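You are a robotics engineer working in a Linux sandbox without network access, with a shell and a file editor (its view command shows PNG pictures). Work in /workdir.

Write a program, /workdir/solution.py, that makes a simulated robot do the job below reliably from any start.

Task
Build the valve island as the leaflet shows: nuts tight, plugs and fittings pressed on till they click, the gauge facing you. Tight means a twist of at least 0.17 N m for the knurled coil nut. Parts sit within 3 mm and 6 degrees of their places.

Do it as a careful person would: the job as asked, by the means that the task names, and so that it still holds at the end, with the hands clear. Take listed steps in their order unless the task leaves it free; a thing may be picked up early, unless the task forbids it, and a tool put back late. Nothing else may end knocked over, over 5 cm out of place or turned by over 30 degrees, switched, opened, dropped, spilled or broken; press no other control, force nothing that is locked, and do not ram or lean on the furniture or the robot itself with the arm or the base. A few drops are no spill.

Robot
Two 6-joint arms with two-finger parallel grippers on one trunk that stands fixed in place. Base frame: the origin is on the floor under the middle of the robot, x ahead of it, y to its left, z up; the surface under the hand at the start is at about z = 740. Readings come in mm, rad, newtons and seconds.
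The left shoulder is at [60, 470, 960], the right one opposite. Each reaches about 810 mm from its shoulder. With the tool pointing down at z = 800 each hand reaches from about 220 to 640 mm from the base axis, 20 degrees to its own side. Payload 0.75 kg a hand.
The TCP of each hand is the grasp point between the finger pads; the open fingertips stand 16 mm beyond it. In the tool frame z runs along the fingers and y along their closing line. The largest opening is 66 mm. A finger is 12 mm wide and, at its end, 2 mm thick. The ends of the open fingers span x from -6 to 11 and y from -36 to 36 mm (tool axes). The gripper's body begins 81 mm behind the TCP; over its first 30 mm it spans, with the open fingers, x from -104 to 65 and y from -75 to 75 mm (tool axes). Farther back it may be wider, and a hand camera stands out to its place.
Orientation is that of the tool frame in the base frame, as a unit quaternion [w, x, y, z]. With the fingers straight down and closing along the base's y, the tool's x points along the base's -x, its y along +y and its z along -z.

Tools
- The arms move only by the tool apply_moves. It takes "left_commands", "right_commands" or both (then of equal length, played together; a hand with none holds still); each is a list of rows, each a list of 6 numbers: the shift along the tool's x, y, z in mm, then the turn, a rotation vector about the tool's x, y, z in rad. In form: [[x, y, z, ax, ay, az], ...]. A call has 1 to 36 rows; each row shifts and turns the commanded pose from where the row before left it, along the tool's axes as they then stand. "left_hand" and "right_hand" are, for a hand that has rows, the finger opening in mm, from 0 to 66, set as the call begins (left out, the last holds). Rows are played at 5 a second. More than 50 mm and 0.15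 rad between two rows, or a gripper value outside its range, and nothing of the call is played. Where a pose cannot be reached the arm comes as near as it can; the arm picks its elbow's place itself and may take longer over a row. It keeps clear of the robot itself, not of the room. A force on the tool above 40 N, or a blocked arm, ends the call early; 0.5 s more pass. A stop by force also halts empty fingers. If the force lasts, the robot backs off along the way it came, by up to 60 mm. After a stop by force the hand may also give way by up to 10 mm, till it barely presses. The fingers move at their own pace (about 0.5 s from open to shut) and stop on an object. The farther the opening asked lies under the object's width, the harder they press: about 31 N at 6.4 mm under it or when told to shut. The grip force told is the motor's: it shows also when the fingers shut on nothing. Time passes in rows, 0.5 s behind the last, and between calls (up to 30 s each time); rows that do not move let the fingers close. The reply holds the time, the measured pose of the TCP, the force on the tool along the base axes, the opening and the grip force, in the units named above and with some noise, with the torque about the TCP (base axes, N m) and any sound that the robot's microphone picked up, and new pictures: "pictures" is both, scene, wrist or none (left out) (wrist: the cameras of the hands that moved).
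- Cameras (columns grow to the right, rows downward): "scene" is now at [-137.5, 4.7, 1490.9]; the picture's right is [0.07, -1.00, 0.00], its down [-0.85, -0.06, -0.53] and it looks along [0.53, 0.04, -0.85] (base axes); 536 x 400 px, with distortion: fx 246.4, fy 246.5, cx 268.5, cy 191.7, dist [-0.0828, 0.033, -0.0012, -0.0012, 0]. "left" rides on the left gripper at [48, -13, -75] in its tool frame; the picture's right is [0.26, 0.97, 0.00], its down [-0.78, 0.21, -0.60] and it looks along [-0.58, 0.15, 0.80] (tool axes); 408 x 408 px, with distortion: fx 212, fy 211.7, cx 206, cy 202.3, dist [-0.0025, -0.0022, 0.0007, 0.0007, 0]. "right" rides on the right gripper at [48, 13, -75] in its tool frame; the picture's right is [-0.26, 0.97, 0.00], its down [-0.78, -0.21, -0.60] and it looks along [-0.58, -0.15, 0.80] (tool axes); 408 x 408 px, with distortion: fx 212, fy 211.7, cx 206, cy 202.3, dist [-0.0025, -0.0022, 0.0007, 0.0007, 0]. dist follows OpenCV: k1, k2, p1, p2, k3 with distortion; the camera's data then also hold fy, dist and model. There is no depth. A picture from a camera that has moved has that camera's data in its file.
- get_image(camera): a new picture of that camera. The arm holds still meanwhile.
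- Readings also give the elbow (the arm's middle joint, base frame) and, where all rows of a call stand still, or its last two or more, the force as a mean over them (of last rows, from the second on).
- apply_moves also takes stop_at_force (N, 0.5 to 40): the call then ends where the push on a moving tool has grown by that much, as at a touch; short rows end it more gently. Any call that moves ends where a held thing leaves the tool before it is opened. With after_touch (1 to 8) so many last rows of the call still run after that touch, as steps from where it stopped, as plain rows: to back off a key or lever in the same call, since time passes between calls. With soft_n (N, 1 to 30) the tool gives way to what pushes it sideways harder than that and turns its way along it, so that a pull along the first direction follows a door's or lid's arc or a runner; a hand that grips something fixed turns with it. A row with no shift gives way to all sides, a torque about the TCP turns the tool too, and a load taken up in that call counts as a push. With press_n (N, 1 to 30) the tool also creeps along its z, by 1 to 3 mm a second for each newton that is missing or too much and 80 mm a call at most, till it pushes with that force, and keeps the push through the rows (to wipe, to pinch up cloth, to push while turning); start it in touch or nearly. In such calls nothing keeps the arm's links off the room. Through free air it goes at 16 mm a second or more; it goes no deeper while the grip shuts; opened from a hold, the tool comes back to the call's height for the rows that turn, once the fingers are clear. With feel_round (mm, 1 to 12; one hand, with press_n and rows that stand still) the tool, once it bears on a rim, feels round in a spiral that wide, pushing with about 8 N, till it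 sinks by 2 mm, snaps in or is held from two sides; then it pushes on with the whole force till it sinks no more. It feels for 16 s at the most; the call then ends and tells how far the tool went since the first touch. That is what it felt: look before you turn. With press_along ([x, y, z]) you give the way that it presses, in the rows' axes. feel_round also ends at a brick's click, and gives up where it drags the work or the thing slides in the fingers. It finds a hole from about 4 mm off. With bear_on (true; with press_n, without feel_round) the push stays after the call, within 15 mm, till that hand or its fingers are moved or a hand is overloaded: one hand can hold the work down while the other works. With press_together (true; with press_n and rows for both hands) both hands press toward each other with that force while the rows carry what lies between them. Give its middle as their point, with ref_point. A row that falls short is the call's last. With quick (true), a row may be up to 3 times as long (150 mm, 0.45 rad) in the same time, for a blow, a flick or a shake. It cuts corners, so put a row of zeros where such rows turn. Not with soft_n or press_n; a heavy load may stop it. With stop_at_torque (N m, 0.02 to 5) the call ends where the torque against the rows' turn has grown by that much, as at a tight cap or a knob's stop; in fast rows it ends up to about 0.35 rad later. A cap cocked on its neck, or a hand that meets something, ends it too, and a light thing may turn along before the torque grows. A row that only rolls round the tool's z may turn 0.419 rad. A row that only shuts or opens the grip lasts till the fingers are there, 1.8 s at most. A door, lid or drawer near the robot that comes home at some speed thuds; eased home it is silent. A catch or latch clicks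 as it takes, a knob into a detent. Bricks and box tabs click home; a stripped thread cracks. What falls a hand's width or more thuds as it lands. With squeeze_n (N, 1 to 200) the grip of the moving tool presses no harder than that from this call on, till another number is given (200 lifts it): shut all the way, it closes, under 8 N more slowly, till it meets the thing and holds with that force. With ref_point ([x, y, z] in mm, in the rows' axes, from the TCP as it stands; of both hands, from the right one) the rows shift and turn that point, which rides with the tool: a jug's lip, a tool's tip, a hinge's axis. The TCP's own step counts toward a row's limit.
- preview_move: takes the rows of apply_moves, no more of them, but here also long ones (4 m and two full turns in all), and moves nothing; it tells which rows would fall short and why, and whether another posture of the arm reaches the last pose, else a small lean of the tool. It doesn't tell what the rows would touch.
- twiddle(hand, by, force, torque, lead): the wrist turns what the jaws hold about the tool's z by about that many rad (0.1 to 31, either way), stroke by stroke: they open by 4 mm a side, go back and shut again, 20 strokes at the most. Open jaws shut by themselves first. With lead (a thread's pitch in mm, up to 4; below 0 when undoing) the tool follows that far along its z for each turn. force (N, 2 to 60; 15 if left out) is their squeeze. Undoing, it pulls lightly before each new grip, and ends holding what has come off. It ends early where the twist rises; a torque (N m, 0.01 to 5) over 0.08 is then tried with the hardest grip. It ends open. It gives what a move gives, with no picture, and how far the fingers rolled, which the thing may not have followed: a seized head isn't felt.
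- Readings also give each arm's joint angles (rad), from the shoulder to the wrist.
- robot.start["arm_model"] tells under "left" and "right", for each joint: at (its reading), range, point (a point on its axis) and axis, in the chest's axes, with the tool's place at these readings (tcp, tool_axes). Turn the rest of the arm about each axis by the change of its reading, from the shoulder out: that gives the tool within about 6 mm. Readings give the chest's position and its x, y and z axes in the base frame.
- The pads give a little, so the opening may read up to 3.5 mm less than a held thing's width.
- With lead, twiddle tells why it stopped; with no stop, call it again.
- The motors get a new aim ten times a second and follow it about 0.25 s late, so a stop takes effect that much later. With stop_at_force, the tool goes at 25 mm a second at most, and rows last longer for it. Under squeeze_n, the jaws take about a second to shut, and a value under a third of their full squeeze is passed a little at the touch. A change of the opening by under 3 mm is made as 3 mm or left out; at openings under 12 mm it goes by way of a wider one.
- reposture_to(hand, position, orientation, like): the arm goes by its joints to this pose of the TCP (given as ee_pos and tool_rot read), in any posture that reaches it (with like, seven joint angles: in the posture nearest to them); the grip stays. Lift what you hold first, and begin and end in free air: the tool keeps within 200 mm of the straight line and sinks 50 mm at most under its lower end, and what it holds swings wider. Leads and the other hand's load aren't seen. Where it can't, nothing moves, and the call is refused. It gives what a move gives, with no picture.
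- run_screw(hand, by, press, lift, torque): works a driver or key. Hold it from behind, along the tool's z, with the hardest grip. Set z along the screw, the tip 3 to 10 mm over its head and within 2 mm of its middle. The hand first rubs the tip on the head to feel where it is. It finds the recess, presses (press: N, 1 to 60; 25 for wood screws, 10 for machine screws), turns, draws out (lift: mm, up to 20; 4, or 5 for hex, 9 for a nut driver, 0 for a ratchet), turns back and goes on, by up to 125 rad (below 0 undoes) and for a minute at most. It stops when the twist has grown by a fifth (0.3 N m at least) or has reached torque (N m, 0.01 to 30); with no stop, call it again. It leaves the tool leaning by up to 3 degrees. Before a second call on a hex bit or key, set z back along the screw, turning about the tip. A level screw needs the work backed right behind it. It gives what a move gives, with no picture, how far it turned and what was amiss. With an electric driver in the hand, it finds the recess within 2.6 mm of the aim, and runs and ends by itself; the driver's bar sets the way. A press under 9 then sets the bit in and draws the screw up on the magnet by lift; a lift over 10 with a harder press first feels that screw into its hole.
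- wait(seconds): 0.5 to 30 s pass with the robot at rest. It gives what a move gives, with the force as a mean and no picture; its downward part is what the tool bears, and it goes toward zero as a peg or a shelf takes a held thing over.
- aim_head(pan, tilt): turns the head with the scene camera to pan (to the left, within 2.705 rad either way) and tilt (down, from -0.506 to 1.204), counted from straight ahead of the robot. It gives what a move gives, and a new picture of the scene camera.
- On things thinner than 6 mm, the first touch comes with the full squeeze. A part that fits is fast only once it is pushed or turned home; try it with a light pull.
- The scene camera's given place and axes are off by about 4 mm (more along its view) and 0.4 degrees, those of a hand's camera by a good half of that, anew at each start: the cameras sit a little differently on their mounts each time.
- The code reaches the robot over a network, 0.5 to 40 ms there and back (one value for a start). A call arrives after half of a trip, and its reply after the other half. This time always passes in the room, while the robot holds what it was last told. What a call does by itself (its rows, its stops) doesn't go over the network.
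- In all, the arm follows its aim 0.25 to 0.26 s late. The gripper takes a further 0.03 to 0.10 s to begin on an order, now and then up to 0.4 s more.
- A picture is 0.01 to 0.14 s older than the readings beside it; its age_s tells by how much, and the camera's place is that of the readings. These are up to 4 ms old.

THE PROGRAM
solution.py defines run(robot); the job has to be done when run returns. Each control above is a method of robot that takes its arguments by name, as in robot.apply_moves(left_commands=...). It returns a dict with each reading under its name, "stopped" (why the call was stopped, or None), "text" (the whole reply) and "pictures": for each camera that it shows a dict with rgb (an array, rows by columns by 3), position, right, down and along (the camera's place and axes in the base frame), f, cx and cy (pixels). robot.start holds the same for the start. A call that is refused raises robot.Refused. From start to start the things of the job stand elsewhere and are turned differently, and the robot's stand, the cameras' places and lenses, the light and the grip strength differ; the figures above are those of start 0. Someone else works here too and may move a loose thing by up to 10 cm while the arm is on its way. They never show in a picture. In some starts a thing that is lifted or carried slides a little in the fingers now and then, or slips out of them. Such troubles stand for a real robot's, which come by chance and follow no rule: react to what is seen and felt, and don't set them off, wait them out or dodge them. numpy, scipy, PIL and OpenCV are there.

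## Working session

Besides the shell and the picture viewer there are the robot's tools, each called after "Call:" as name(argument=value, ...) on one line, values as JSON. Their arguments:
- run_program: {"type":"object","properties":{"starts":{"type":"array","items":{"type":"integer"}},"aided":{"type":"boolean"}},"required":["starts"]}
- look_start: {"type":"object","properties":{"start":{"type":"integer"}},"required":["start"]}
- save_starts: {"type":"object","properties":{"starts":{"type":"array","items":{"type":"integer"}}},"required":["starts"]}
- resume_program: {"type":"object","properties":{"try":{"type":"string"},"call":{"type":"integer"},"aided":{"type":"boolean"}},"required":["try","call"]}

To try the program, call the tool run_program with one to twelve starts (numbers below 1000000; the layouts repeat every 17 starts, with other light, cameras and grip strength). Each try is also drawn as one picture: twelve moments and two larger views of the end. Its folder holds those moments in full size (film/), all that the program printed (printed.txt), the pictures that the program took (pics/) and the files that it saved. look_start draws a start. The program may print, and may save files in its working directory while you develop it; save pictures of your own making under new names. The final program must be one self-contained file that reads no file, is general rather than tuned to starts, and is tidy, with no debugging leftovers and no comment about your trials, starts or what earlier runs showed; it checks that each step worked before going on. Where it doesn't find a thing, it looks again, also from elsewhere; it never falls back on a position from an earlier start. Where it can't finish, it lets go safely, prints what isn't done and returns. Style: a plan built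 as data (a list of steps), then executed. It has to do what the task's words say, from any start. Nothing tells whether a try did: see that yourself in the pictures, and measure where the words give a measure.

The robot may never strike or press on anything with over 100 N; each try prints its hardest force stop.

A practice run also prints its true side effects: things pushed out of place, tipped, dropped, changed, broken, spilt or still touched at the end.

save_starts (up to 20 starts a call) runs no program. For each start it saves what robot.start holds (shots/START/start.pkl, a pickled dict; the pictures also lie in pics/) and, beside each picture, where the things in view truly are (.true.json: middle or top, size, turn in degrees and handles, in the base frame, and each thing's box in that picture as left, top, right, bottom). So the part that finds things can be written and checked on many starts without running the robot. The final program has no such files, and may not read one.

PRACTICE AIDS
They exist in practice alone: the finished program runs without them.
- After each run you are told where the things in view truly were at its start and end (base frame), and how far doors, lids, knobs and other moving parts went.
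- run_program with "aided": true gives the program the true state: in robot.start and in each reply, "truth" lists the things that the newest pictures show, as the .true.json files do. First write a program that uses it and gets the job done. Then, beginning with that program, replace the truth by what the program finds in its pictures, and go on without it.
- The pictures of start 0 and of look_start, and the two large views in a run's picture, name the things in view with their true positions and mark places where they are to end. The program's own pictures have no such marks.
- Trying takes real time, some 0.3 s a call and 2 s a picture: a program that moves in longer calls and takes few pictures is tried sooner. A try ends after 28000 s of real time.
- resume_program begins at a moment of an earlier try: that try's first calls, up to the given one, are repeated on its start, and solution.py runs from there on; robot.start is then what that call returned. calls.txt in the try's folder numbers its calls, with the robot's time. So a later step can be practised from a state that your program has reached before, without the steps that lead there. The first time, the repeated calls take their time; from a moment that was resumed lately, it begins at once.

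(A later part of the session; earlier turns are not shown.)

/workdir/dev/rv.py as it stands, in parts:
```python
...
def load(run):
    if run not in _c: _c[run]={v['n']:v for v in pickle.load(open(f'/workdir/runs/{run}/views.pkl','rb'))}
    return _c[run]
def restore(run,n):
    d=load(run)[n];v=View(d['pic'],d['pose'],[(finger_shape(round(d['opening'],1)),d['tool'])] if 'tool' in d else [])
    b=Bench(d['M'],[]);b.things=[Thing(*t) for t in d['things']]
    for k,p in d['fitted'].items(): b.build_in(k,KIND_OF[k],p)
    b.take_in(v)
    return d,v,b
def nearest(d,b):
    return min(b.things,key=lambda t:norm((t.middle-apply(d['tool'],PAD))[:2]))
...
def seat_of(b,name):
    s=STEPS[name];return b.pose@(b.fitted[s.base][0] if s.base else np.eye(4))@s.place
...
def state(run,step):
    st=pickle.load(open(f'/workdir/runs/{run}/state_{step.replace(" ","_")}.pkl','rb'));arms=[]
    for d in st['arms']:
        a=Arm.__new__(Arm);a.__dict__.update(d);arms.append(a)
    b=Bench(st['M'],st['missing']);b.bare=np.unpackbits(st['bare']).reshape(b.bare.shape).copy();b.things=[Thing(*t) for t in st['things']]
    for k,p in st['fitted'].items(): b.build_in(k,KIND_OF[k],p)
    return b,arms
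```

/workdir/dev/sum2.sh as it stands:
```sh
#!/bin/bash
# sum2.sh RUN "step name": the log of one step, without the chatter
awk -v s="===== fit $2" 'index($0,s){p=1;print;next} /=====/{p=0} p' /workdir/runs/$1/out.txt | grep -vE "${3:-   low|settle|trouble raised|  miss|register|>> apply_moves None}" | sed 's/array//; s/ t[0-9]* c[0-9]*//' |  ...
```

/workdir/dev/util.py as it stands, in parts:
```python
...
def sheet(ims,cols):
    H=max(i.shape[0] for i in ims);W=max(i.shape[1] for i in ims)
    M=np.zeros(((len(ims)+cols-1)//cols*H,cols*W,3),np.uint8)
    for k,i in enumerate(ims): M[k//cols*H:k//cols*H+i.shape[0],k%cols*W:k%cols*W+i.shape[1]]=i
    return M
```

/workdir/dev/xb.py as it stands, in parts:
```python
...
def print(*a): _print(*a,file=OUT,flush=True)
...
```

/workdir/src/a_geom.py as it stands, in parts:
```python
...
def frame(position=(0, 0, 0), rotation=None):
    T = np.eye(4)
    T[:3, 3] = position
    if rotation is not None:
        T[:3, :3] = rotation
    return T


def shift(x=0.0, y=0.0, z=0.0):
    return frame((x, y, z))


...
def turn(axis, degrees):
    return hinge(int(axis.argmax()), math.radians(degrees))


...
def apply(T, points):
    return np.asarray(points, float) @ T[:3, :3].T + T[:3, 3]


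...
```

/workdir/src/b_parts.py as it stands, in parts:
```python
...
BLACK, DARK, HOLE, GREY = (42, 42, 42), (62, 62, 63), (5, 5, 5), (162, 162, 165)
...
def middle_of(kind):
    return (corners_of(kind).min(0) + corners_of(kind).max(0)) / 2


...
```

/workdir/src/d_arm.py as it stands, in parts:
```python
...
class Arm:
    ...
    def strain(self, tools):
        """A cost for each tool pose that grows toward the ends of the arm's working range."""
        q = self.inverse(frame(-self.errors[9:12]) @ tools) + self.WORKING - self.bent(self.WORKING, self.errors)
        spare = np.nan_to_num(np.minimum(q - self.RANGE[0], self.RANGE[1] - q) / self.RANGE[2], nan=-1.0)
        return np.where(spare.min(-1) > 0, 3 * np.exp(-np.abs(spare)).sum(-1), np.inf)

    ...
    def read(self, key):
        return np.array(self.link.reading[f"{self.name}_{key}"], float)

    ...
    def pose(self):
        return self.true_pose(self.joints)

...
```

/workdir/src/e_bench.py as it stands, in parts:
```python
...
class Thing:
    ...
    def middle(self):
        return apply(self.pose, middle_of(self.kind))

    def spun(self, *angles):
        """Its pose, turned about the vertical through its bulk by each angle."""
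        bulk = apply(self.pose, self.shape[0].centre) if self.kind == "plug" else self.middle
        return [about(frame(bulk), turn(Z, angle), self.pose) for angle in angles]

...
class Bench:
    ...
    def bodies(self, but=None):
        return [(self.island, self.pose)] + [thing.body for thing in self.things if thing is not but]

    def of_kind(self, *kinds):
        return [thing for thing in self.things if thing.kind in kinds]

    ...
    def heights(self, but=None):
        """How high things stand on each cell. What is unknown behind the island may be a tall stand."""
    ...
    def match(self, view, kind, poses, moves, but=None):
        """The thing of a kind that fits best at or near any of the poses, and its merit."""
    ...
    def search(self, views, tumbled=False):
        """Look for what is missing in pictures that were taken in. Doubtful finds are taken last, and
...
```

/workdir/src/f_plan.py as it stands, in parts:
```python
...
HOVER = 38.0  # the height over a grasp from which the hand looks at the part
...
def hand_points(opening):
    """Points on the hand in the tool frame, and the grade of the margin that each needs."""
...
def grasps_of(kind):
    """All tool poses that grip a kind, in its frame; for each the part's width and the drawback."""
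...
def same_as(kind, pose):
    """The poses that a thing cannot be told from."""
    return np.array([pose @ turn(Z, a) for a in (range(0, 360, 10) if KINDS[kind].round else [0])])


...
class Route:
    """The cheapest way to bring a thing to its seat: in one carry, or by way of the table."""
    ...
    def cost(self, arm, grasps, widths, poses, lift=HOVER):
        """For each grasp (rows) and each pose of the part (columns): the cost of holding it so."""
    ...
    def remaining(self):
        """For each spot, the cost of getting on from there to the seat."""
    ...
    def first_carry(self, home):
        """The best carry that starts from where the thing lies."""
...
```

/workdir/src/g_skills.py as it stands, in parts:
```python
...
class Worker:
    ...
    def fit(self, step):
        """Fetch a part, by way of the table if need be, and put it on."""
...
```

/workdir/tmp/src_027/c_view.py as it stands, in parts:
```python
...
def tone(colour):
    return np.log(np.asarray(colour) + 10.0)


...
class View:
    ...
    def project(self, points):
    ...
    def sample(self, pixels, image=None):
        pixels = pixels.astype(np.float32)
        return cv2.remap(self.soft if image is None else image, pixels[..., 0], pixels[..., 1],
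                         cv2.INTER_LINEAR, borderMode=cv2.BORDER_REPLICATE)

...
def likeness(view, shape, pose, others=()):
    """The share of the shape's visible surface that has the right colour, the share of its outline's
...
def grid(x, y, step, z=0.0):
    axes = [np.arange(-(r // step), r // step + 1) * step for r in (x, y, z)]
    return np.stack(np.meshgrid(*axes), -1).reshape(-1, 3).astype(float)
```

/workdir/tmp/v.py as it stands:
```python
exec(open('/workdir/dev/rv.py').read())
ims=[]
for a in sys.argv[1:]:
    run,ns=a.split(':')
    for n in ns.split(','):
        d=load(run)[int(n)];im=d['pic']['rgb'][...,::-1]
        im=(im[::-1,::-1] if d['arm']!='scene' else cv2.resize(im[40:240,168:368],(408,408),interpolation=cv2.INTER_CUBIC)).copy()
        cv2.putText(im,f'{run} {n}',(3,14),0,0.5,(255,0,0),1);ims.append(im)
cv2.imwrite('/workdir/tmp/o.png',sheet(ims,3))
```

View /workdir/tmp/o.png

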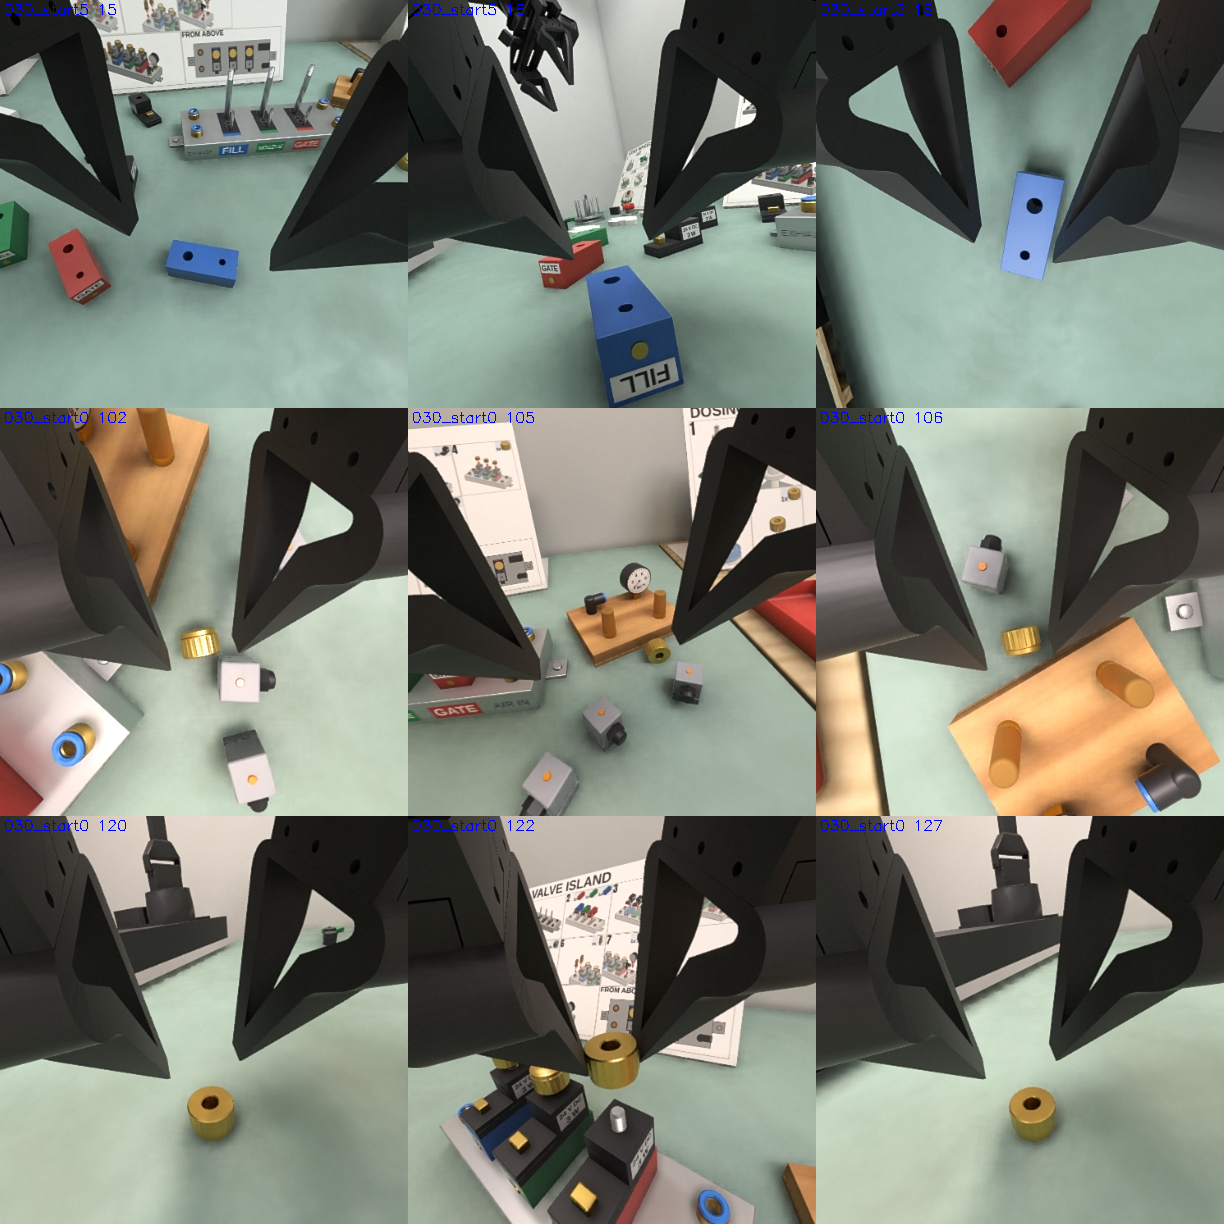

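```bash
cd /workdir && dev/sum2.sh 030_start5 "red plug" | head -42; for s in "front left silencer" "front right elbow" "rear right gauge"; do dev/sum2.sh 030_start5 "$s" | head -22|grep -v "STEP fit.* [2-7]"| uniq -f2 | head -14; done; for s in "front right elbow" "rear right gauge"; do dev/sum2.sh 030_start0 "$s" | head -30|grep -v "STEP fit.* [2-7]"| uniq -f2|head -24; done
```

```text
[733 p134] ===== fit red plug
[733 p134] STEP fit red plug 0
[733 p134] take plug right 1.7 [ 509.14 -343.6   739.54] [ 0.  0. 17.] True
[737 p135]   match plug 0.87 (([ 508.81, -343.85,  738.77]), 20, 0)
[742 p136]   shut 21.0 33.3
[746 p136] INJECT drop plug 6 18 [ 573.67 -230.39  842.29]
[748 p136] TROUBLE injected slip
[748 p136] lost plug
[750 p136] STEP fit red plug 1
[758 p138]   match plug 0.87 (([ 639.03, -210.45,  750.85]), 91, 90)
[758 p138] take plug left 16.5 [367.69 -60.07 751.07] [ 0.  0. 14.] False
[764 p139]   match plug 0.73 (([367.54, -60.6 , 750.22]), -121, 90)
[769 p140]   shut 27.0 33.2
[770 p140] put down plug [423.86 -53.71 751.  ] 14.2
[774 p141]   hold 0.8 103 [ 0.06 -0.33  0.04  1.11  0.41  0.68]
[776 p141]   landed [-0.04 -1.   -1.46 -0.02  0.21 -0.11]
[779 p141] take plug right 2.3 [425.53 -53.13 751.  ] [ 0.  0. 17.] True
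[786 p142]   match plug 0.45 (([426.64, -53.15, 751.27]), -49, 90)
[788 p143] lost plug
[788 p143]   match plug 0.45 (([426.57, -53.08, 751.33]), -69, 90)
[788 p143] TROUBLE the plug is not where it was
[789 p143] STEP fit red plug 2
[797 p145]   match plug 0.78 (([424.92, -53.07, 750.55]), 9, 90)
[797 p145] take plug right 2.3 [424.92 -53.07 750.55] [ 0.  0. 17.] True
[803 p146]   match plug 0.47 (([427.37, -52.15, 751.08]), 27, 90)
[805 p147] lost plug
[805 p147]   match plug 0.51 (([426.46, -52.46, 751.66]), -131, 90)
[805 p147] TROUBLE the plug is not where it was
[806 p147] STEP fit red plug 3
[814 p149]   match plug 0.73 (([424.79, -52.07, 750.75]), 75, 90)
[818 p150]   match plug 0.74 (([424.78, -52.45, 750.55]), 82, 90)
[825 p151]   match plug 0.9 (([424.64, -53.15, 750.68]), -99, 90)
[825 p151] take plug right 2.2 [424.64 -53.15 750.68] [ 0.  0. 17.] True
[830 p152]   match plug 0.48 (([426.12, -52.05, 752.15]), -141, 90)
[832 p153] lost plug
[832 p153]   match plug 0.49 (([426.31, -52.14, 752.03]), -4, 90)
[832 p153] TROUBLE the plug is not where it was
[833 p153] STEP fit red plug 4
[841 p155]   match plug 0.96 (([424.39, -53.58, 751.62]), -151, 90)
[841 p155] take plug right 2.2 [424.39 -53.58 751.62] [ 0.  0. 17.] True
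[845 p156]   match plug 0.5 (([425.35, -52.55, 752.32]), -127, 90)
[847 p157] lost plug
[1003 p188] ===== fit front left silencer
[1003 p188] STEP fit front left silencer 0
[1003 p188] take silencer right 3.1 [ 665.67 -237.05  747.63] [ 0.  0. 30.] True
[1009 p189]   match silencer 0.88 (([ 665.16, -237.22,  747.19]), -12, 0)
[1015 p190]   shut 13.2 32.7
[1018 p190] INJECT drop silencer 0 22 [ 670.39 -231.83  798.21]
[1020 p190] TROUBLE injected slip
[1020 p190] lost silencer
[1022 p190] STEP fit front left silencer 1
[1031 p192]   match silencer 0.07 (([ 627.4 , -301.89,  746.67]), -32, 1)
[1031 p192]   match silencer 0.12 (([ 664.42, -233.19,  747.44]), -32, 1)
[1031 p192]   match silencer 0.95 (([ 702.84, -173.99,  747.96]), 173, 90)
[1031 p192] take silencer right 49.5 [ 702.84 -173.99  747.96] [ 0.  0. 30.] False
[1035 p193]   match silencer 0.75 (([ 702.69, -174.1 ,  747.5 ]), -97, 90)
[1044 p194] ===== fit front right elbow
[1044 p194] STEP fit front right elbow 0
[1044 p194] take elbow right 3.9 [ 713.1  -267.27  747.3 ] [ 0. -7. 28.] True
[1049 p195]   match elbow 0.69 (([ 712.56, -267.36,  747.03]), -32, 0)
[1054 p196]   shut 27.6 32.9
[1058 p196] INJECT drop elbow 8 13 [ 588.08 -156.6   818.04]
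[1060 p196] TROUBLE injected slip
[1060 p196] lost elbow
[1062 p196] STEP fit front right elbow 1
[1070 p198]   match elbow 0.02 (([ 629.53, -296.72,  746.68]), -33, 1)
[1070 p198]   match elbow 0.13 (([ 666.02, -236.6 ,  747.5 ]), 148, 1)
[1070 p198]   match elbow 0.02 (([ 713.14, -267.05,  747.36]), -119, 1)
[1074 p199]   match elbow 0.01 (([ 624.7 , -296.1 ,  746.62]), 147, 1)
[1074 p199]   match elbow 0.12 (([ 664.51, -237.31,  747.56]), 148, 1)
[1081 p199] ===== fit rear right gauge
[1081 p199] STEP fit rear right gauge 0
[1081 p199] take gauge right 3.1 [ 675.61 -325.86  746.2 ] [ 0.  0. 42.] True
[1085 p200]   match gauge 0.83 (([ 674.2 , -328.28,  745.68]), -32, 1)
[1091 p201]   shut 38.4 32.5
[1094 p201] INJECT drop gauge 0 8 [ 668.   -299.12  773.38]
[1096 p201] TROUBLE injected slip
[1096 p201] lost gauge
[1098 p201] STEP fit rear right gauge 1
[1107 p203]   match gauge 0.01 (([ 624.18, -295.76,  746.75]), -125, 1)
[1107 p203]   match gauge 0.0 (([ 668.54, -237.55,  747.46]), -32, 1)
[1107 p203]   match gauge 0.05 (([ 677.13, -321.08,  746.66]), -28, 1)
[1107 p203]   match gauge 0.0 None
[1107 p203]   match gauge 0.08 (([ 699.02, -361.03,  749.82]), -83, 90)
[1400 p218] ===== fit front right elbow
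[1400 p218] STEP fit front right elbow 0
[1400 p218] take elbow right 1.8 [ 661.55 -227.17  747.91] [ 0. -7. 28.] True
[1404 p219]   match elbow 0.88 (([ 662.7 , -228.15,  747.22]), 21, 0)
[1409 p220]   shut 27.6 31.2
[1413 p220] INJECT drop elbow 5 12 [ 600.1  -173.83  811.22]
[1415 p220] TROUBLE injected slip
[1415 p220] lost elbow
[1417 p220] STEP fit front right elbow 1
[1425 p222]   match elbow 0.02 (([ 636.11, -317.02,  748.07]), 113, 0)
[1425 p222]   match elbow 0.02 (([ 612.5 , -247.48,  747.73]), 22, 0)
[1425 p222]   match elbow 0.08 (([ 664.  , -227.66,  748.19]), 25, 0)
[1425 p222]   match elbow 0.62 (([ 623.83, -215.73,  747.39]), -180, 90)
[1425 p222]   match elbow 0.13 (([529.66, -98.21, 747.32]), 118, 90)
[1429 p223]   match elbow 0.06 (([ 639.47, -312.08,  747.99]), -161, 0)
[1429 p223]   match elbow 0.05 (([ 612.7 , -249.16,  747.93]), 28, 0)
[1429 p223]   match elbow 0.05 (([ 663.97, -226.95,  748.19]), -160, 0)
[1429 p223]   match elbow 0.57 (([ 620.5 , -222.41,  747.12]), -156, 90)
[1433 p224]   match elbow 0.05 (([ 634.34, -316.7 ,  747.74]), -67, 0)
[1433 p224]   match elbow 0.09 (([ 606.59, -248.71,  747.67]), -68, 0)
[1433 p224]   match elbow 0.01 (([ 659.85, -224.45,  747.86]), -67, 0)
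[1433 p224]   match elbow 0.51 (([ 603.05, -297.8 ,  747.25]), 122, 90)
[1433 p224]   match elbow 0.82 (([ 622.1 , -218.64,  747.43]), -166, 90)
[1433 p224] TROUBLE no hand can bring the elbow to its place
[1440 p224] ===== fit rear right gauge
[1440 p224] STEP fit rear right gauge 0
[1440 p224] take gauge right 3.3 [ 687.28 -292.15  747.51] [ 0.  0. 42.] True
[1444 p225]   match gauge 0.95 (([ 687.35, -293.59,  747.09]), 22, 0)
[1450 p226]   shut 38.2 31.0
[1454 p226] INJECT drop gauge 8 12 [ 612.06 -162.77  804.73]
[1456 p226] TROUBLE injected slip
[1456 p226] lost gauge
[1460 p227]   inspect rear right gauge 0.1 9 [ 0.11  0.63  5.59 -1.05  0.24 -2.17]
[1464 p228]   inspect rear right gauge 0.13 18 [ 0.02  1.18  2.2  -0.52 -0.01 -1.49]
[1464 p228] STEP fit rear right gauge 1
[1472 p230]   match gauge 0.02 (([ 635.64, -316.13,  747.72]), 23, 0)
[1472 p230]   match gauge 0.11 (([ 604.64, -248.14,  747.65]), 110, 0)
[1472 p230]   match gauge 0.0 None
[1472 p230]   match gauge 0.04 (([ 661.18, -230.22,  747.92]), 23, 0)
[1472 p230]   match gauge 0.26 (([ 547.19, -400.42,  750.07]), 72, 90)
[1472 p230]   match gauge 0.26 (([ 616.94, -328.5 ,  749.36]), 90, 90)
[1472 p230]   match gauge 0.43 (([760.25, -90.98, 750.14]), -37, 90)
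[1476 p231]   match gauge 0.02 (([ 632.1 , -315.86,  747.81]), -67, 0)
[1476 p231]   match gauge 0.02 (([ 608.39, -250.31,  747.73]), -71, 0)
[1476 p231]   match gauge 0.0 None
[1476 p231]   match gauge 0.01 (([ 660.23, -222.57,  747.9 ]), -156, 0)
[1480 p232]   match gauge 0.06 (([ 638.61, -315.59,  747.78]), -69, 0)
[1480 p232]   match gauge 0.05 (([ 610.52, -248.43,  747.67]), 114, 0)
```

```bash
cd /workdir && python tmp/v.py 030_start5:139,142,151,193,199,204 030_start0:224,230,233; dev/sum2.sh 030_start0 "rear right gauge" | grep -v "gauge 0.[0-2]" | head -20;  dev/sum2.sh 030_start5 "rear right gauge" | grep -v "gauge 0.[0-2]" | head -20; dev/sum2.sh 030_start5 "front right elbow" | grep -v "elbow 0.[0-2]" | head -12
```

```text
[1440 p224] ===== fit rear right gauge
[1440 p224] STEP fit rear right gauge 0
[1440 p224] take gauge right 3.3 [ 687.28 -292.15  747.51] [ 0.  0. 42.] True
[1444 p225]   match gauge 0.95 (([ 687.35, -293.59,  747.09]), 22, 0)
[1450 p226]   shut 38.2 31.0
[1454 p226] INJECT drop gauge 8 12 [ 612.06 -162.77  804.73]
[1456 p226] TROUBLE injected slip
[1456 p226] lost gauge
[1464 p228] STEP fit rear right gauge 1
[1472 p230]   match gauge 0.43 (([760.25, -90.98, 750.14]), -37, 90)
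[1492 p235]   match gauge 0.33 (([ 600.37, -157.  ,  749.86]), 142, 90)
[1504 p238]   rummage gauge [ 624.64 -306.06  848.  ] 0.05 (([ 633.27, -318.09,  846.27]), 49)
[1504 p238]   rummage gauge [ 580.64 -294.06  856.  ] 0.0 (([ 580.1 , -292.07,  874.15]), 153)
[1504 p238]   rummage gauge [ 596.29 -119.45  812.  ] 0.22 (([ 586.11, -100.51,  812.48]), 90)
[1504 p238]   rummage gauge [ 612.29 -263.45  848.  ] 0.22 (([ 586.11, -100.51,  812.48]), 90)
[1504 p238]   rummage gauge [ 583.04 -429.73  756.  ] 0.52 (([ 567.21, -436.96,  752.67]), 67)
[1504 p238]   rummage gauge [ 563.04 -437.73  784.  ] 0.52 (([ 567.21, -436.96,  752.67]), 67)
[1504 p238] TROUBLE no hand can bring the gauge to its place
[1505 p238] STEP fit rear right gauge 2
[1505 p238] TROUBLE no hand can bring the gauge to its place
[1081 p199] ===== fit rear right gauge
[1081 p199] STEP fit rear right gauge 0
[1081 p199] take gauge right 3.1 [ 675.61 -325.86  746.2 ] [ 0.  0. 42.] True
[1085 p200]   match gauge 0.83 (([ 674.2 , -328.28,  745.68]), -32, 1)
[1091 p201]   shut 38.4 32.5
[1094 p201] INJECT drop gauge 0 8 [ 668.   -299.12  773.38]
[1096 p201] TROUBLE injected slip
[1096 p201] lost gauge
[1098 p201] STEP fit rear right gauge 1
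[1121 p206]   match gauge 0.65 (([ 727.15, -399.55,  749.37]), 66, 90)
[1125 p207]   match gauge 0.85 (([ 810.94, -403.93,  749.27]), -123, 90)
[1125 p207] TROUBLE no hand can bring the gauge to its place
[1126 p207] STEP fit rear right gauge 2
[1126 p207] TROUBLE no hand can bring the gauge to its place
[1127 p207] STEP fit rear right gauge 3
[1127 p207] TROUBLE no hand can bring the gauge to its place
[1128 p207] STEP fit rear right gauge 4
[1128 p207] TROUBLE no hand can bring the gauge to its place
[1129 p207] STEP fit rear right gauge 5
[1129 p207] TROUBLE no hand can bring the gauge to its place
[1044 p194] ===== fit front right elbow
[1044 p194] STEP fit front right elbow 0
[1044 p194] take elbow right 3.9 [ 713.1  -267.27  747.3 ] [ 0. -7. 28.] True
[1049 p195]   match elbow 0.69 (([ 712.56, -267.36,  747.03]), -32, 0)
[1054 p196]   shut 27.6 32.9
[1058 p196] INJECT drop elbow 8 13 [ 588.08 -156.6   818.04]
[1060 p196] TROUBLE injected slip
[1060 p196] lost elbow
[1062 p196] STEP fit front right elbow 1
[1074 p199]   match elbow 0.86 (([ 697.65, -183.79,  747.58]), -11, 90)
[1074 p199] TROUBLE no hand can bring the elbow to its place
[1075 p199] STEP fit front right elbow 2
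```

View /workdir/tmp/o.png

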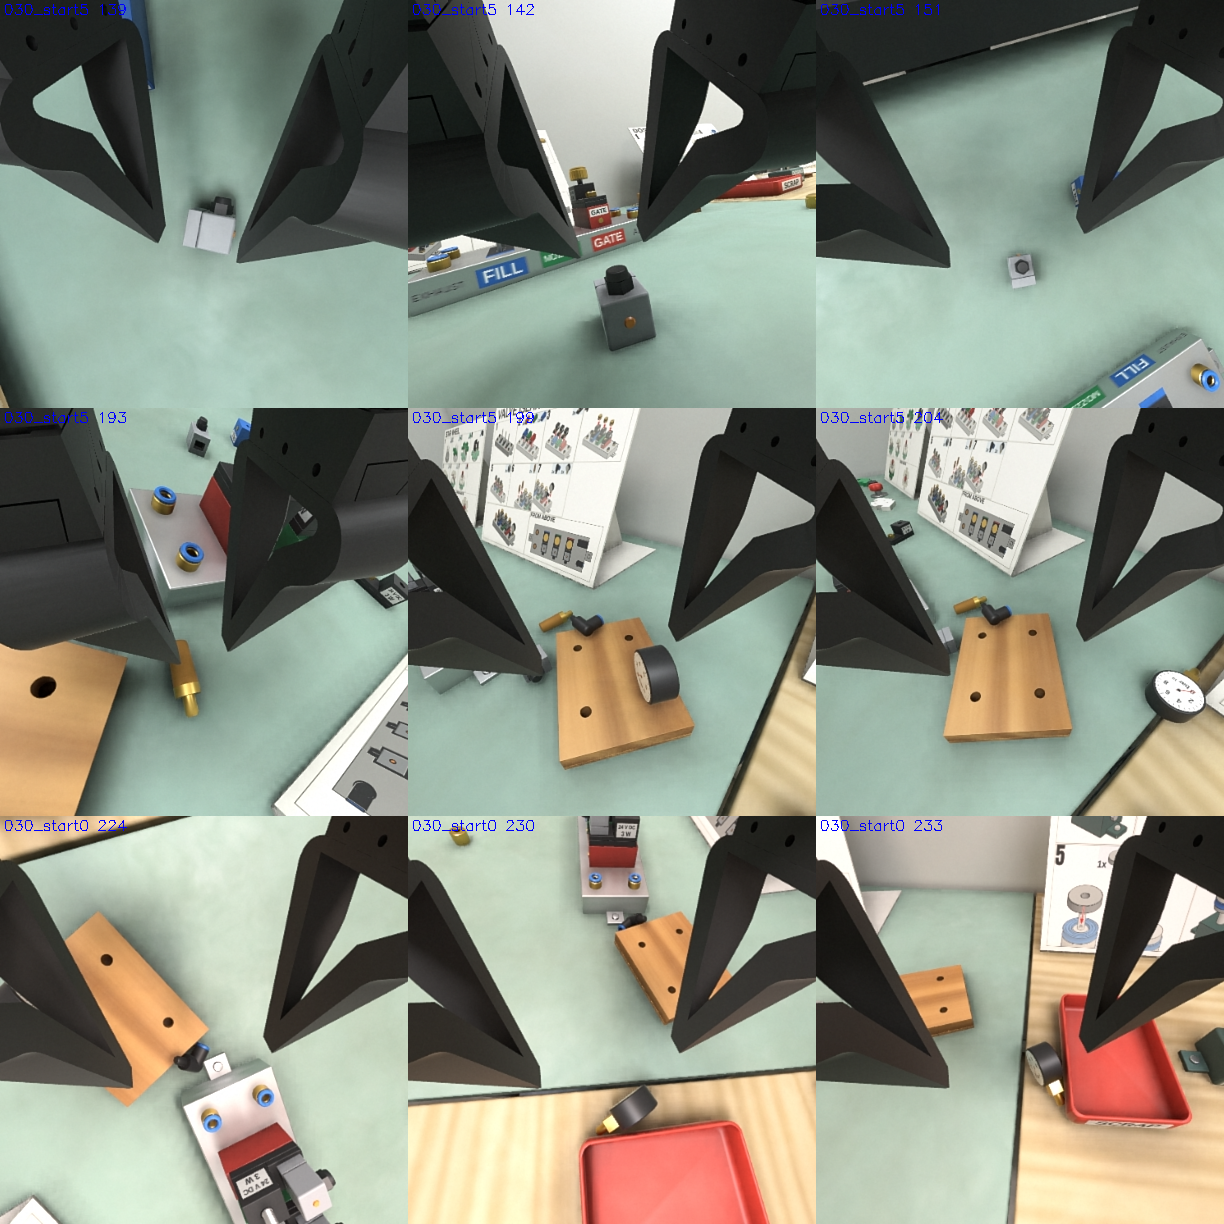

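```bash
cd /workdir && cat > tmp/p2.py <<'EOF'
exec(open('/workdir/dev/rv.py').read())
ims=[]
def show(B,t,tool=None,w=20):
    h=B.heights(but=t);im=cv2.applyColorMap(np.uint8(np.clip(h*3.,0,255)),cv2.COLORMAP_JET);im[h==0]=255
    c=np.int32(t.middle[:2]-B.CORNER);P=np.pad(im,((100,100),(100,100),(0,0)));im=cv2.resize(P[c[0]:c[0]+200,c[1]:c[1]+200],None,fx=2,fy=2,interpolation=0)
    def px(p): return np.int32(((p[...,:2]-B.CORNER-c+100)*2)[...,::-1])
    for s in t.shape: cv2.polylines(im,[cv2.convexHull(px(apply(t.pose,s.corners)))],True,(0,0,0),1)
    if tool is not None:
        for p in px(apply(tool,hand_points(w+4)[0][:90])): cv2.circle(im,p.tolist(),1,(255,0,255),-1)
    return im[::-1,::-1].copy()
if __name__=='__main__':
  for a in sys.argv[1:]:
    run,st,kind,name=a.split(':');B,arms=state(run,'fit '+st);t=B.of_kind(kind)[0];t0=time.time()
    r=Route(B,arms,t,seat_of(B,name));c1,c2=r.first_carry(True),r.first_carry(False);c=min(c1,c2,key=lambda c:c.cost)
    print(a,t.pose[:3,3],round(c1.cost,1),round(c2.cost,1),'remaining',r.remaining.min().round(1),round(time.time()-t0),'s')
    g,w,d=grasps_of(kind);S=same_as(kind,t.pose)
    for arm in arms:
        T=(S[:,None]@g[None]).reshape(-1,4,4);ok=(np.abs(T[:,2,1])<.48)&(T[:,2,2]<-.35);T=T[ok];W=np.tile(w,len(S))[ok]
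        st=np.isfinite(arm.strain(T))&np.isfinite(arm.strain(shift(z=HOVER)@T));print('  ',arm.name,'reach',st.sum(),'of',len(T),'free',np.isfinite(r.cost(arm,g,w,S)).sum())
    ims.append(show(B,t,c.start@c.grasp if np.isfinite(c.cost) else None,c.width))
  cv2.imwrite('/workdir/tmp/o.png',sheet(ims,3))
EOF
python tmp/p2.py "030_start5:front right elbow:silencer:front left silencer" "030_start5:rear right gauge:elbow:front right elbow" "030_start0:rear right gauge:elbow:front right elbow"
python - <<'EOF'
exec(open('/workdir/dev/rv.py').read())
L=pickle.load(open('runs/030_start5/log.pkl','rb'))
for i in (75,785,1124):
    for t in L[i][2].get('truth',[]): 
        if any(k in t.get('name','') for k in ('blue v','gauge','plug')): print(i,t)
d,v,b=restore('030_start5',142);t=nearest(d,b);oth=b.bodies(t)+v.hiding
th,m=b.match(v,'plug',t.spun(-10,0,10),grid(12,12,1.5),but=t)
s=fit(v,t.shape,th.pose,(1,1,1,1,1,1),oth,(3,2,2));print(s.share,s.count,likeness(v,t.shape,s.pose,oth))
px=v.project(th.middle);print(v.sample(px[None,None]+[[[0,-8]]],v.tones)-tone(GREY))
d,v,b=restore('030_start0',105);b.missing=['nut'];b.search([v],tumbled=True);t=b.things[-1];print(t.pose)
for P in (t.pose,t.pose@frame(middle_of('nut'))@turn(X,180)@frame(-middle_of('nut'))):
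    oth=b.bodies(t)+v.hiding;s=fit(v,t.shape,P,(1,1,1,1,1,1),oth,(3,2,2));print(s.share,s.count,likeness(v,t.shape,s.pose,oth))
EOF
```

```text
030_start5:front right elbow:silencer:front left silencer [ 702.69 -174.1   747.5 ] inf inf remaining 11.9 1 s
   left reach 0 of 680 free 0
   right reach 190 of 680 free 0
030_start5:rear right gauge:elbow:front right elbow [ 697.65 -183.79  747.58] inf inf remaining 14.7 1 s
   left reach 0 of 68 free 0
   right reach 0 of 68 free 0
030_start0:rear right gauge:elbow:front right elbow [ 622.1  -218.64  747.43] inf inf remaining 14.7 1 s
   left reach 0 of 68 free 0
   right reach 32 of 68 free 0
75 {'name': 'blue valve', 'centre': [370.0, 67.0, 753.0], 'size': [28.0, 64.0, 26.0], 'yaw': 162.0, 'tilt': 180, 'foot_top_z': [740.0, 766.0]}
75 {'name': 'coil plug', 'centre': [475.0, -119.0, 754.0], 'size': [22.0, 32.0, 28.0], 'yaw': -102.0, 'tilt': 0, 'foot_top_z': [740.0, 768.0]}
75 {'name': 'coil plug', 'centre': [401.0, -268.0, 754.0], 'size': [22.0, 32.0, 28.0], 'yaw': -91.0, 'tilt': 0, 'foot_top_z': [740.0, 768.0]}
75 {'name': 'coil plug', 'centre': [491.0, -351.0, 754.0], 'size': [22.0, 32.0, 28.0], 'yaw': -71.0, 'tilt': 0, 'foot_top_z': [740.0, 768.0]}
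75 {'name': 'pressure gauge', 'centre': [663.0, -336.0, 778.0], 'size': [40.0, 20.0, 62.0], 'yaw': -124.0, 'tilt': 0, 'foot_top_z': [747.0, 809.0]}
785 {'name': 'blue valve', 'centre': [369.0, 67.0, 753.0], 'size': [28.0, 64.0, 26.0], 'yaw': 163.0, 'tilt': 180, 'foot_top_z': [740.0, 766.0]}
785 {'name': 'coil plug', 'centre': [406.0, -53.0, 756.0], 'size': [22.0, 32.0, 28.0], 'yaw': 74.0, 'tilt': 90, 'foot_top_z': [740.0, 772.0]}
785 {'name': 'coil plug', 'centre': [553.0, -52.0, 819.0], 'size': [22.0, 32.0, 28.0], 'yaw': -90.0, 'tilt': 0, 'foot_top_z': [805.0, 833.0]}
785 {'name': 'coil plug', 'centre': [616.0, -224.0, 751.0], 'size': [22.0, 32.0, 28.0], 'yaw': 165.0, 'tilt': 90, 'foot_top_z': [740.0, 762.0]}
785 {'name': 'pressure gauge', 'centre': [663.0, -336.0, 778.0], 'size': [40.0, 20.0, 62.0], 'yaw': -124.0, 'tilt': 0, 'foot_top_z': [747.0, 809.0]}
1124 {'name': 'blue valve', 'centre': [369.0, 67.0, 753.0], 'size': [28.0, 64.0, 26.0], 'yaw': 163.0, 'tilt': 180, 'foot_top_z': [740.0, 766.0]}
1124 {'name': 'coil plug', 'centre': [406.0, -53.0, 756.0], 'size': [22.0, 32.0, 28.0], 'yaw': 74.0, 'tilt': 90, 'foot_top_z': [740.0, 772.0]}
1124 {'name': 'coil plug', 'centre': [553.0, -52.0, 819.0], 'size': [22.0, 32.0, 28.0], 'yaw': -90.0, 'tilt': 0, 'foot_top_z': [805.0, 833.0]}
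1124 {'name': 'coil plug', 'centre': [613.0, -229.0, 751.0], 'size': [22.0, 32.0, 28.0], 'yaw': 161.0, 'tilt': 90, 'foot_top_z': [740.0, 762.0]}
1124 {'name': 'pressure gauge', 'centre': [766.0, -410.0, 750.0], 'size': [40.0, 20.0, 62.0], 'yaw': 89.0, 'tilt': 90, 'foot_top_z': [740.0, 760.0]}
  match plug 0.45 (array([426.64, -53.15, 751.27]), -49, 90)
0.6898395721925134 129 (np.float64(0.39886039886039887), np.float64(1.0), np.float64(3185.3441840826167))
[[[-0.89 -0.8  -0.84]]]
  match nut 0.96 (array([ 589.94, -297.07,  751.69]), -176, 90)
[[  -0.     -0.07   -1.    589.94]
 [  -0.      1.     -0.07 -297.07]
 [   1.      0.     -0.    751.69]
 [   0.      0.      0.      1.  ]]
0.9577464788732394 68 (np.float64(0.9518987341772152), np.float64(1.0), np.float64(438.8663300027637))
0.9148936170212766 86 (np.float64(0.9030612244897959), np.float64(1.0), np.float64(433.9776372204866))
```

View /workdir/tmp/o.png

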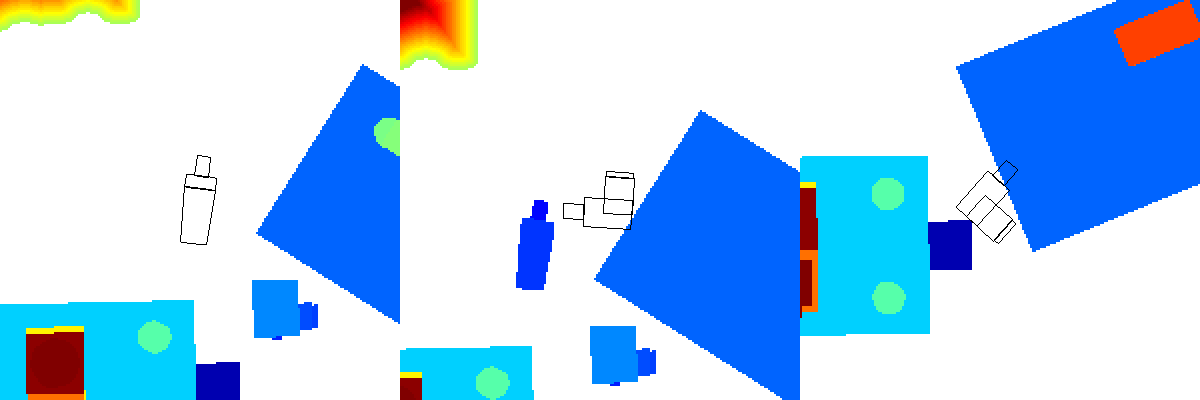

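```bash
cd /workdir && cat tmp/a.py; for d in runs/02[5-9]_* runs/030_*; do grep -B6 "raised: the .* is not where it was" $d/out.txt | grep -B1 "lost" | grep "match" | cut -c1-110| sed "s|^|$(basename $d) |"; done | head -40; python dev/stats.py 025 026 027 029
```

```text
exec(open('/workdir/dev/rv.py').read())
QUIET[0]=True
run=sys.argv[1];s=int(run.split('start')[1]);bad=0;tot=0;ims=[];mer={}
for n,d in load(run).items():
    d,v,b=restore(run,n)
    if d['load'] or n<=1: continue
    rev=n in [k for k,l in lines(run,'^miss')]
    if not rev and n>11: continue
    if n<=11:
        if reg(v,b).share<.55: continue
        v.hiding=[(v.hiding[0][0],v.pose@inv(d['pose'])@d['tool'])]
        b.things=[Thing(k,d['M']@inv(M)@p) for k,p in truth(s)];b.take_in(v);ts=b.things
    else: ts=[nearest(d,b)]
    for t in ts:
        c=[d['M']@inv(M)@p for k,p in truth(s) if k==t.kind];p=min(c,key=lambda p:gap(p,t.pose)[0])
        if gap(p,t.pose)[0]>8 or t.kind in('block',): continue
        al,sh,area=likeness(v,t.shape,p,b.bodies(t)+v.hiding)
        if sh<.6: continue
        f,m=b.match(v,t.kind,t.spun(90 if t.kind=='plug' else 0),grid(8,8,1.5),but=t);tot+=1
        a=0 if KINDS[t.kind].round else gap(f.pose,p)[1];mer.setdefault((t.kind,rev),[]).append(m)
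        if a>15 and m>.5:
            print(run,n,t.kind,'rev',rev,'angle',round(a),'merit',round(m,2),'area',round(area));bad+=1
            im=overlay(v,[f.body],v.hiding,s=8,crop=12,label=f'{n}');ims.append(cv2.resize(im,None,fx=300/max(im.shape),fy=300/max(im.shape)))
print(bad,tot,{k:(round(min(x),2),round(np.median(x),2)) for k,x in sorted(mer.items()) if k[1]})
if ims: cv2.imwrite(f'tmp/a{s}.png',sheet(ims,6))
025_start1 [148 p24 t251 c18]   match red valve 0.0 (array([371.1 ,  71.63, 739.92]), -32, 1)
025_start2 [94 p17 t159 c13]   match green valve 0.0 (array([392.11, 194.  , 739.62]), -18, 1)
026_start5 [769 p86 t1530 c41]   match plug 0.0 (array([ 403.09, -254.26,  739.63]), 8, 0)
026_start7 [149 p24 t258 c17]   match red valve 0.0 (array([500.48, 223.49, 739.36]), -15, 1)
026_start9 [55 p12 t88 c13]   match blue valve 0.0 (array([491.12,  95.63, 739.72]), -28, 1)
026_start9 [194 p29 t309 c22]   match red valve 0.0 (array([349.36,  23.34, 740.06]), 8, 0)
027_start11 [111 p19 t186 c14]   match green valve 0.37 (array([447.41,  30.69, 739.83]), 89, 0)
027_start11 [127 p22 t222 c18]   match green valve 0.34 (array([447.6 ,  -2.57, 740.85]), -98, 0)
027_start11 [142 p25 t248 c21]   match green valve 0.28 (array([451.77,  24.72, 740.  ]), 82, 0)
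027_start11 [157 p28 t274 c23]   match green valve 0.28 (array([452.58,  30.51, 741.37]), 81, 0)
027_start11 [172 p31 t300 c26]   match green valve 0.29 (array([451.69,  24.84, 740.21]), 82, 0)
027_start11 [187 p34 t326 c29]   match green valve 0.36 (array([448.16,   0.61, 740.63]), -98, 0)
027_start11 [202 p37 t352 c31]   match green valve 0.3 (array([452.6 ,  31.05, 740.85]), 82, 0)
027_start11 [217 p40 t378 c34]   match green valve 0.32 (array([448.47,   0.19, 739.71]), -98, 0)
027_start12 [656 p80 t1169 c38]   match nut 0.0 (array([ 454.84, -296.32,  739.7 ]), -60, 0)
027_start12 [801 p94 t1507 c43]   match nut 0.45 (array([ 462.61, -238.67,  753.46]), -59, 180)
027_start13 [150 p24 t249 c16]   match red valve 0.0 (array([499.74, 237.45, 739.15]), -31, 1)
030_start0 [1130 p174 t1737 c95]   match plug 0.54 (array([416.38,  56.18, 767.31]), -119, 179)
030_start5 [372 p75 t603 c46]   match red valve 0.15 (array([438.65,  89.17, 752.65]), -72, 90)
030_start5 [786 p142 t1259 c87]   match plug 0.45 (array([426.64, -53.15, 751.27]), -49, 90)
030_start5 [803 p146 t1288 c91]   match plug 0.47 (array([427.37, -52.15, 751.08]), 27, 90)
030_start5 [830 p152 t1342 c98]   match plug 0.48 (array([426.12, -52.05, 752.15]), -141, 90)
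030_start5 [845 p156 t1372 c102]   match plug 0.5 (array([425.35, -52.55, 752.32]), -127, 90)
030_start5 [861 p160 t1404 c105]   match plug 0.48 (array([425.34, -52.08, 752.59]), -109, 90)
030_start5 [876 p164 t1429 c109]   match plug 0.51 (array([425.68, -52.14, 752.16]), -166, 90)
030_start5 [893 p168 t1460 c112]   match plug 0.5 (array([427.26, -52.8 , 750.92]), -11, 90)
-cost coil         n 102 med -6.60 -42.50@026s6p42 -15.40@026s5p42 -12.20@026s10p33 -12.20@027s14p35
-cost elbow        n  20 med -1.60 -3.70@026s5p104 -2.00@025s3p111 -1.90@025s2p105 -1.80@025s0p102
-cost gauge        n  20 med -2.80 -4.40@026s10p109 -3.80@027s13p108 -3.20@025s0p106 -3.20@027s17p109
-cost nut          n  66 med -4.00 -23.20@027s12p93 -14.20@027s18p65 -5.80@029s14p91 -5.30@029s11p59
-cost plug         n  66 med -3.00 -12.10@027s12p105 -11.80@027s16p89 -9.70@027s16p98 -7.40@027s18p87
-cost silencer     n  60 med -4.80 -15.10@025s0p92 -15.10@026s4p93 -15.10@026s6p93 -15.10@027s16p102
-cost valve        n 123 med -9.30 -18.70@027s12p11 -17.60@027s18p11 -15.80@025s3p28 -15.40@026s9p11
-spin coil         n  60 med -0.19 -0.71@026s4p49 -0.56@027s12p62 -0.51@027s13p43 -0.50@025s0p35
-spin elbow        n  20 med -0.24 -1.43@026s4p107 -1.42@027s13p108 -1.13@029s11p128 -0.75@027s14p107
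-spin gauge        n  19 med -0.18 -0.41@025s2p113 -0.35@026s7p112 -0.35@026s9p118 -0.34@025s3p119
-spin nut          n 465 med -0.00 -0.01@026s5p71 -0.01@026s7p56 -0.01@026s8p68 -0.01@026s8p69
-spin plug         n  60 med -0.41 -1.98@026s4p85 -1.78@027s13p86 -1.53@027s14p85 -1.47@027s15p86
-spin silencer     n  40 med -0.00 -0.00@025s0p102 -0.00@025s0p98 -0.00@025s1p100 -0.00@025s1p104
-spin valve        n  61 med -0.23 -1.31@026s5p16 -0.87@026s10p23 -0.76@027s16p16 -0.70@027s15p23
-tilt coil         n  60 med -0.33 -0.87@026s4p49 -0.58@025s0p35 -0.58@027s13p50 -0.55@026s6p49
-tilt elbow        n  20 med -0.21 -0.43@025s3p115 -0.36@027s16p116 -0.35@027s12p132 -0.31@026s8p105
-tilt gauge        n  19 med -0.26 -0.75@026s10p113 -0.58@027s12p136 -0.47@027s15p112 -0.42@026s9p118
-tilt nut          n 465 med -0.62 -2.24@026s7p72 -2.05@026s5p71 -2.02@026s7p56 -1.74@027s15p72
-tilt plug         n  60 med -0.56 -1.94@027s16p94 -1.74@027s12p110 -1.67@025s2p87 -1.45@029s11p100
-tilt silencer     n  40 med -0.39 -1.25@029s14p135 -1.14@026s6p99 -0.96@029s11p123 -0.82@027s12p124
-tilt valve        n  61 med -0.24 -0.96@025s1p31 -0.90@026s9p26 -0.71@026s5p16 -0.66@029s14p35
-xy coil           n  60 med -0.43 -0.97@029s14p41 -0.90@029s14p63 -0.85@025s1p50 -0.84@027s18p52
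-xy elbow          n  20 med -0.30 -0.55@025s2p109 -0.51@026s10p109 -0.44@027s18p113 -0.39@027s15p108
-xy gauge          n  19 med -0.15 -0.42@026s8p109 -0.35@027s12p136 -0.33@027s17p113 -0.26@025s2p113
-xy nut            n 465 med -0.52 -1.34@027s13p62 -1.30@027s14p57 -1.28@027s14p55 -1.24@025s1p57
-xy plug           n  60 med -0.53 -1.14@026s4p85 -1.13@027s18p99 -1.00@029s11p105 -0.99@027s14p85
-xy silencer       n  40 med -0.34 -0.86@026s10p101 -0.85@027s18p105 -0.83@027s16p108 -0.79@025s2p101
-xy valve          n  61 med -0.36 -0.78@027s17p30 -0.74@025s2p31 -0.71@026s5p16 -0.70@026s10p23
-z coil            n  60 med -0.01 -1.46@026s8p40 -1.31@025s1p43 -1.23@025s0p42 -1.03@026s5p42
-z elbow           n  20 med -0.10 -2.65@025s3p115 -1.57@026s5p108 -1.48@026s9p114 -0.75@027s14p107
-z gauge           n  19 med  0.62 0.19@029s11p133 0.28@025s1p112 0.45@029s14p145 0.46@026s5p112
-z plug            n  60 med -0.15 -2.12@027s18p91 -1.51@027s15p86 -1.13@025s3p93 -0.90@026s4p85
-z silencer        n  40 med  0.70 -0.25@029s14p135 -0.15@029s11p123 -0.14@025s1p104 0.02@025s3p107
-z valve           n  61 med  0.26 -0.40@026s9p26 -0.30@025s1p31 -0.15@026s5p16 -0.07@026s9p35
hold coil          n 220 med  0.89 0.70@026s10p32 0.71@025s1p35 0.74@026s6p33 0.74@026s9p38
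hold elbow         n  40 med  0.95 0.89@025s3p114 0.89@026s9p113 0.90@029s14p139 0.91@026s7p107
hold gauge         n  38 med  0.92 0.84@026s8p108 0.86@026s4p110 0.88@026s10p112 0.88@026s8p107
hold nut           n 139 med  0.93 0.72@027s16p52 0.77@027s16p51 0.84@026s6p53 0.85@026s8p60
hold plug          n 120 med  0.76 0.63@027s17p85 0.65@025s2p86 0.65@027s17p86 0.68@025s0p91
hold silencer      n 100 med  0.88 0.75@029s14p134 0.76@026s9p105 0.76@027s12p127 0.76@029s14p133
hold valve         n 233 med  0.96 0.00@026s9p28 0.70@026s6p18 0.71@026s10p20 0.71@029s14p20
inspect coil       n  60 med  0.97 0.90@025s2p50 0.91@027s14p49 0.93@026s6p42 0.94@027s12p62
inspect elbow      n  20 med  1.00 0.94@026s9p114 0.94@027s12p132 0.95@026s6p107 0.95@027s15p108
inspect gauge      n  19 med  0.96 0.90@027s17p113 0.93@025s0p110 0.93@026s10p113 0.93@027s15p112
inspect nut        n 465 med  0.95 0.82@026s7p69 0.82@027s15p67 0.83@025s2p70 0.84@026s9p74
inspect plug       n  60 med  0.85 0.74@026s10p95 0.74@026s4p89 0.74@027s12p110 0.74@027s16p94
inspect silencer   n  40 med  0.94 0.74@029s14p130 0.81@027s14p99 0.82@027s12p128 0.82@027s16p108
inspect valve      n  61 med  1.00 0.83@026s9p26 0.89@027s15p30 0.93@025s1p16 0.95@025s0p16
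match coil         n 102 med  0.94 0.73@026s6p43 0.77@025s0p31 0.80@026s5p43 0.81@026s10p29
match elbow        n  20 med  0.85 0.75@027s15p105 0.79@025s1p105 0.81@026s10p106 0.81@027s13p105
match gauge        n  20 med  0.92 0.82@026s5p109 0.86@026s6p108 0.87@026s10p110 0.87@027s16p117
match nut          n  66 med  0.99 0.00@027s12p80 0.45@027s12p94 0.63@027s16p50 0.83@029s14p92
match plug         n  66 med  0.83 0.00@026s5p86 0.56@025s2p84 0.58@026s8p80 0.59@026s5p82
match silencer     n  60 med  0.91 0.66@027s15p97 0.69@025s0p95 0.70@026s8p98 0.71@027s13p97
match valve        n 123 med  0.97 0.00@025s1p24 0.00@025s2p17 0.00@026s7p24 0.00@026s9p12
register coil      n 242 med  0.87 0.66@027s16p48 0.68@025s1p35 0.69@027s12p45 0.70@026s6p35
register elbow     n  60 med  0.75 0.67@027s16p115 0.68@026s6p106 0.68@027s16p116 0.70@027s16p114
register gauge     n  99 med  0.84 0.73@025s2p112 0.73@027s12p135 0.74@025s3p118 0.74@026s10p112
register nut       n 604 med  0.81 0.62@025s2p59 0.63@027s16p67 0.64@026s8p55 0.64@026s8p57
register plug      n 181 med  0.78 0.66@025s1p93 0.66@027s12p117 0.67@026s10p94 0.68@025s2p94
register silencer  n 120 med  0.78 0.68@026s6p98 0.68@026s6p99 0.69@025s1p102 0.69@025s1p103
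register valve     n 257 med  0.85 0.66@027s12p42 0.66@027s16p22 0.66@027s18p29 0.67@025s2p30
```

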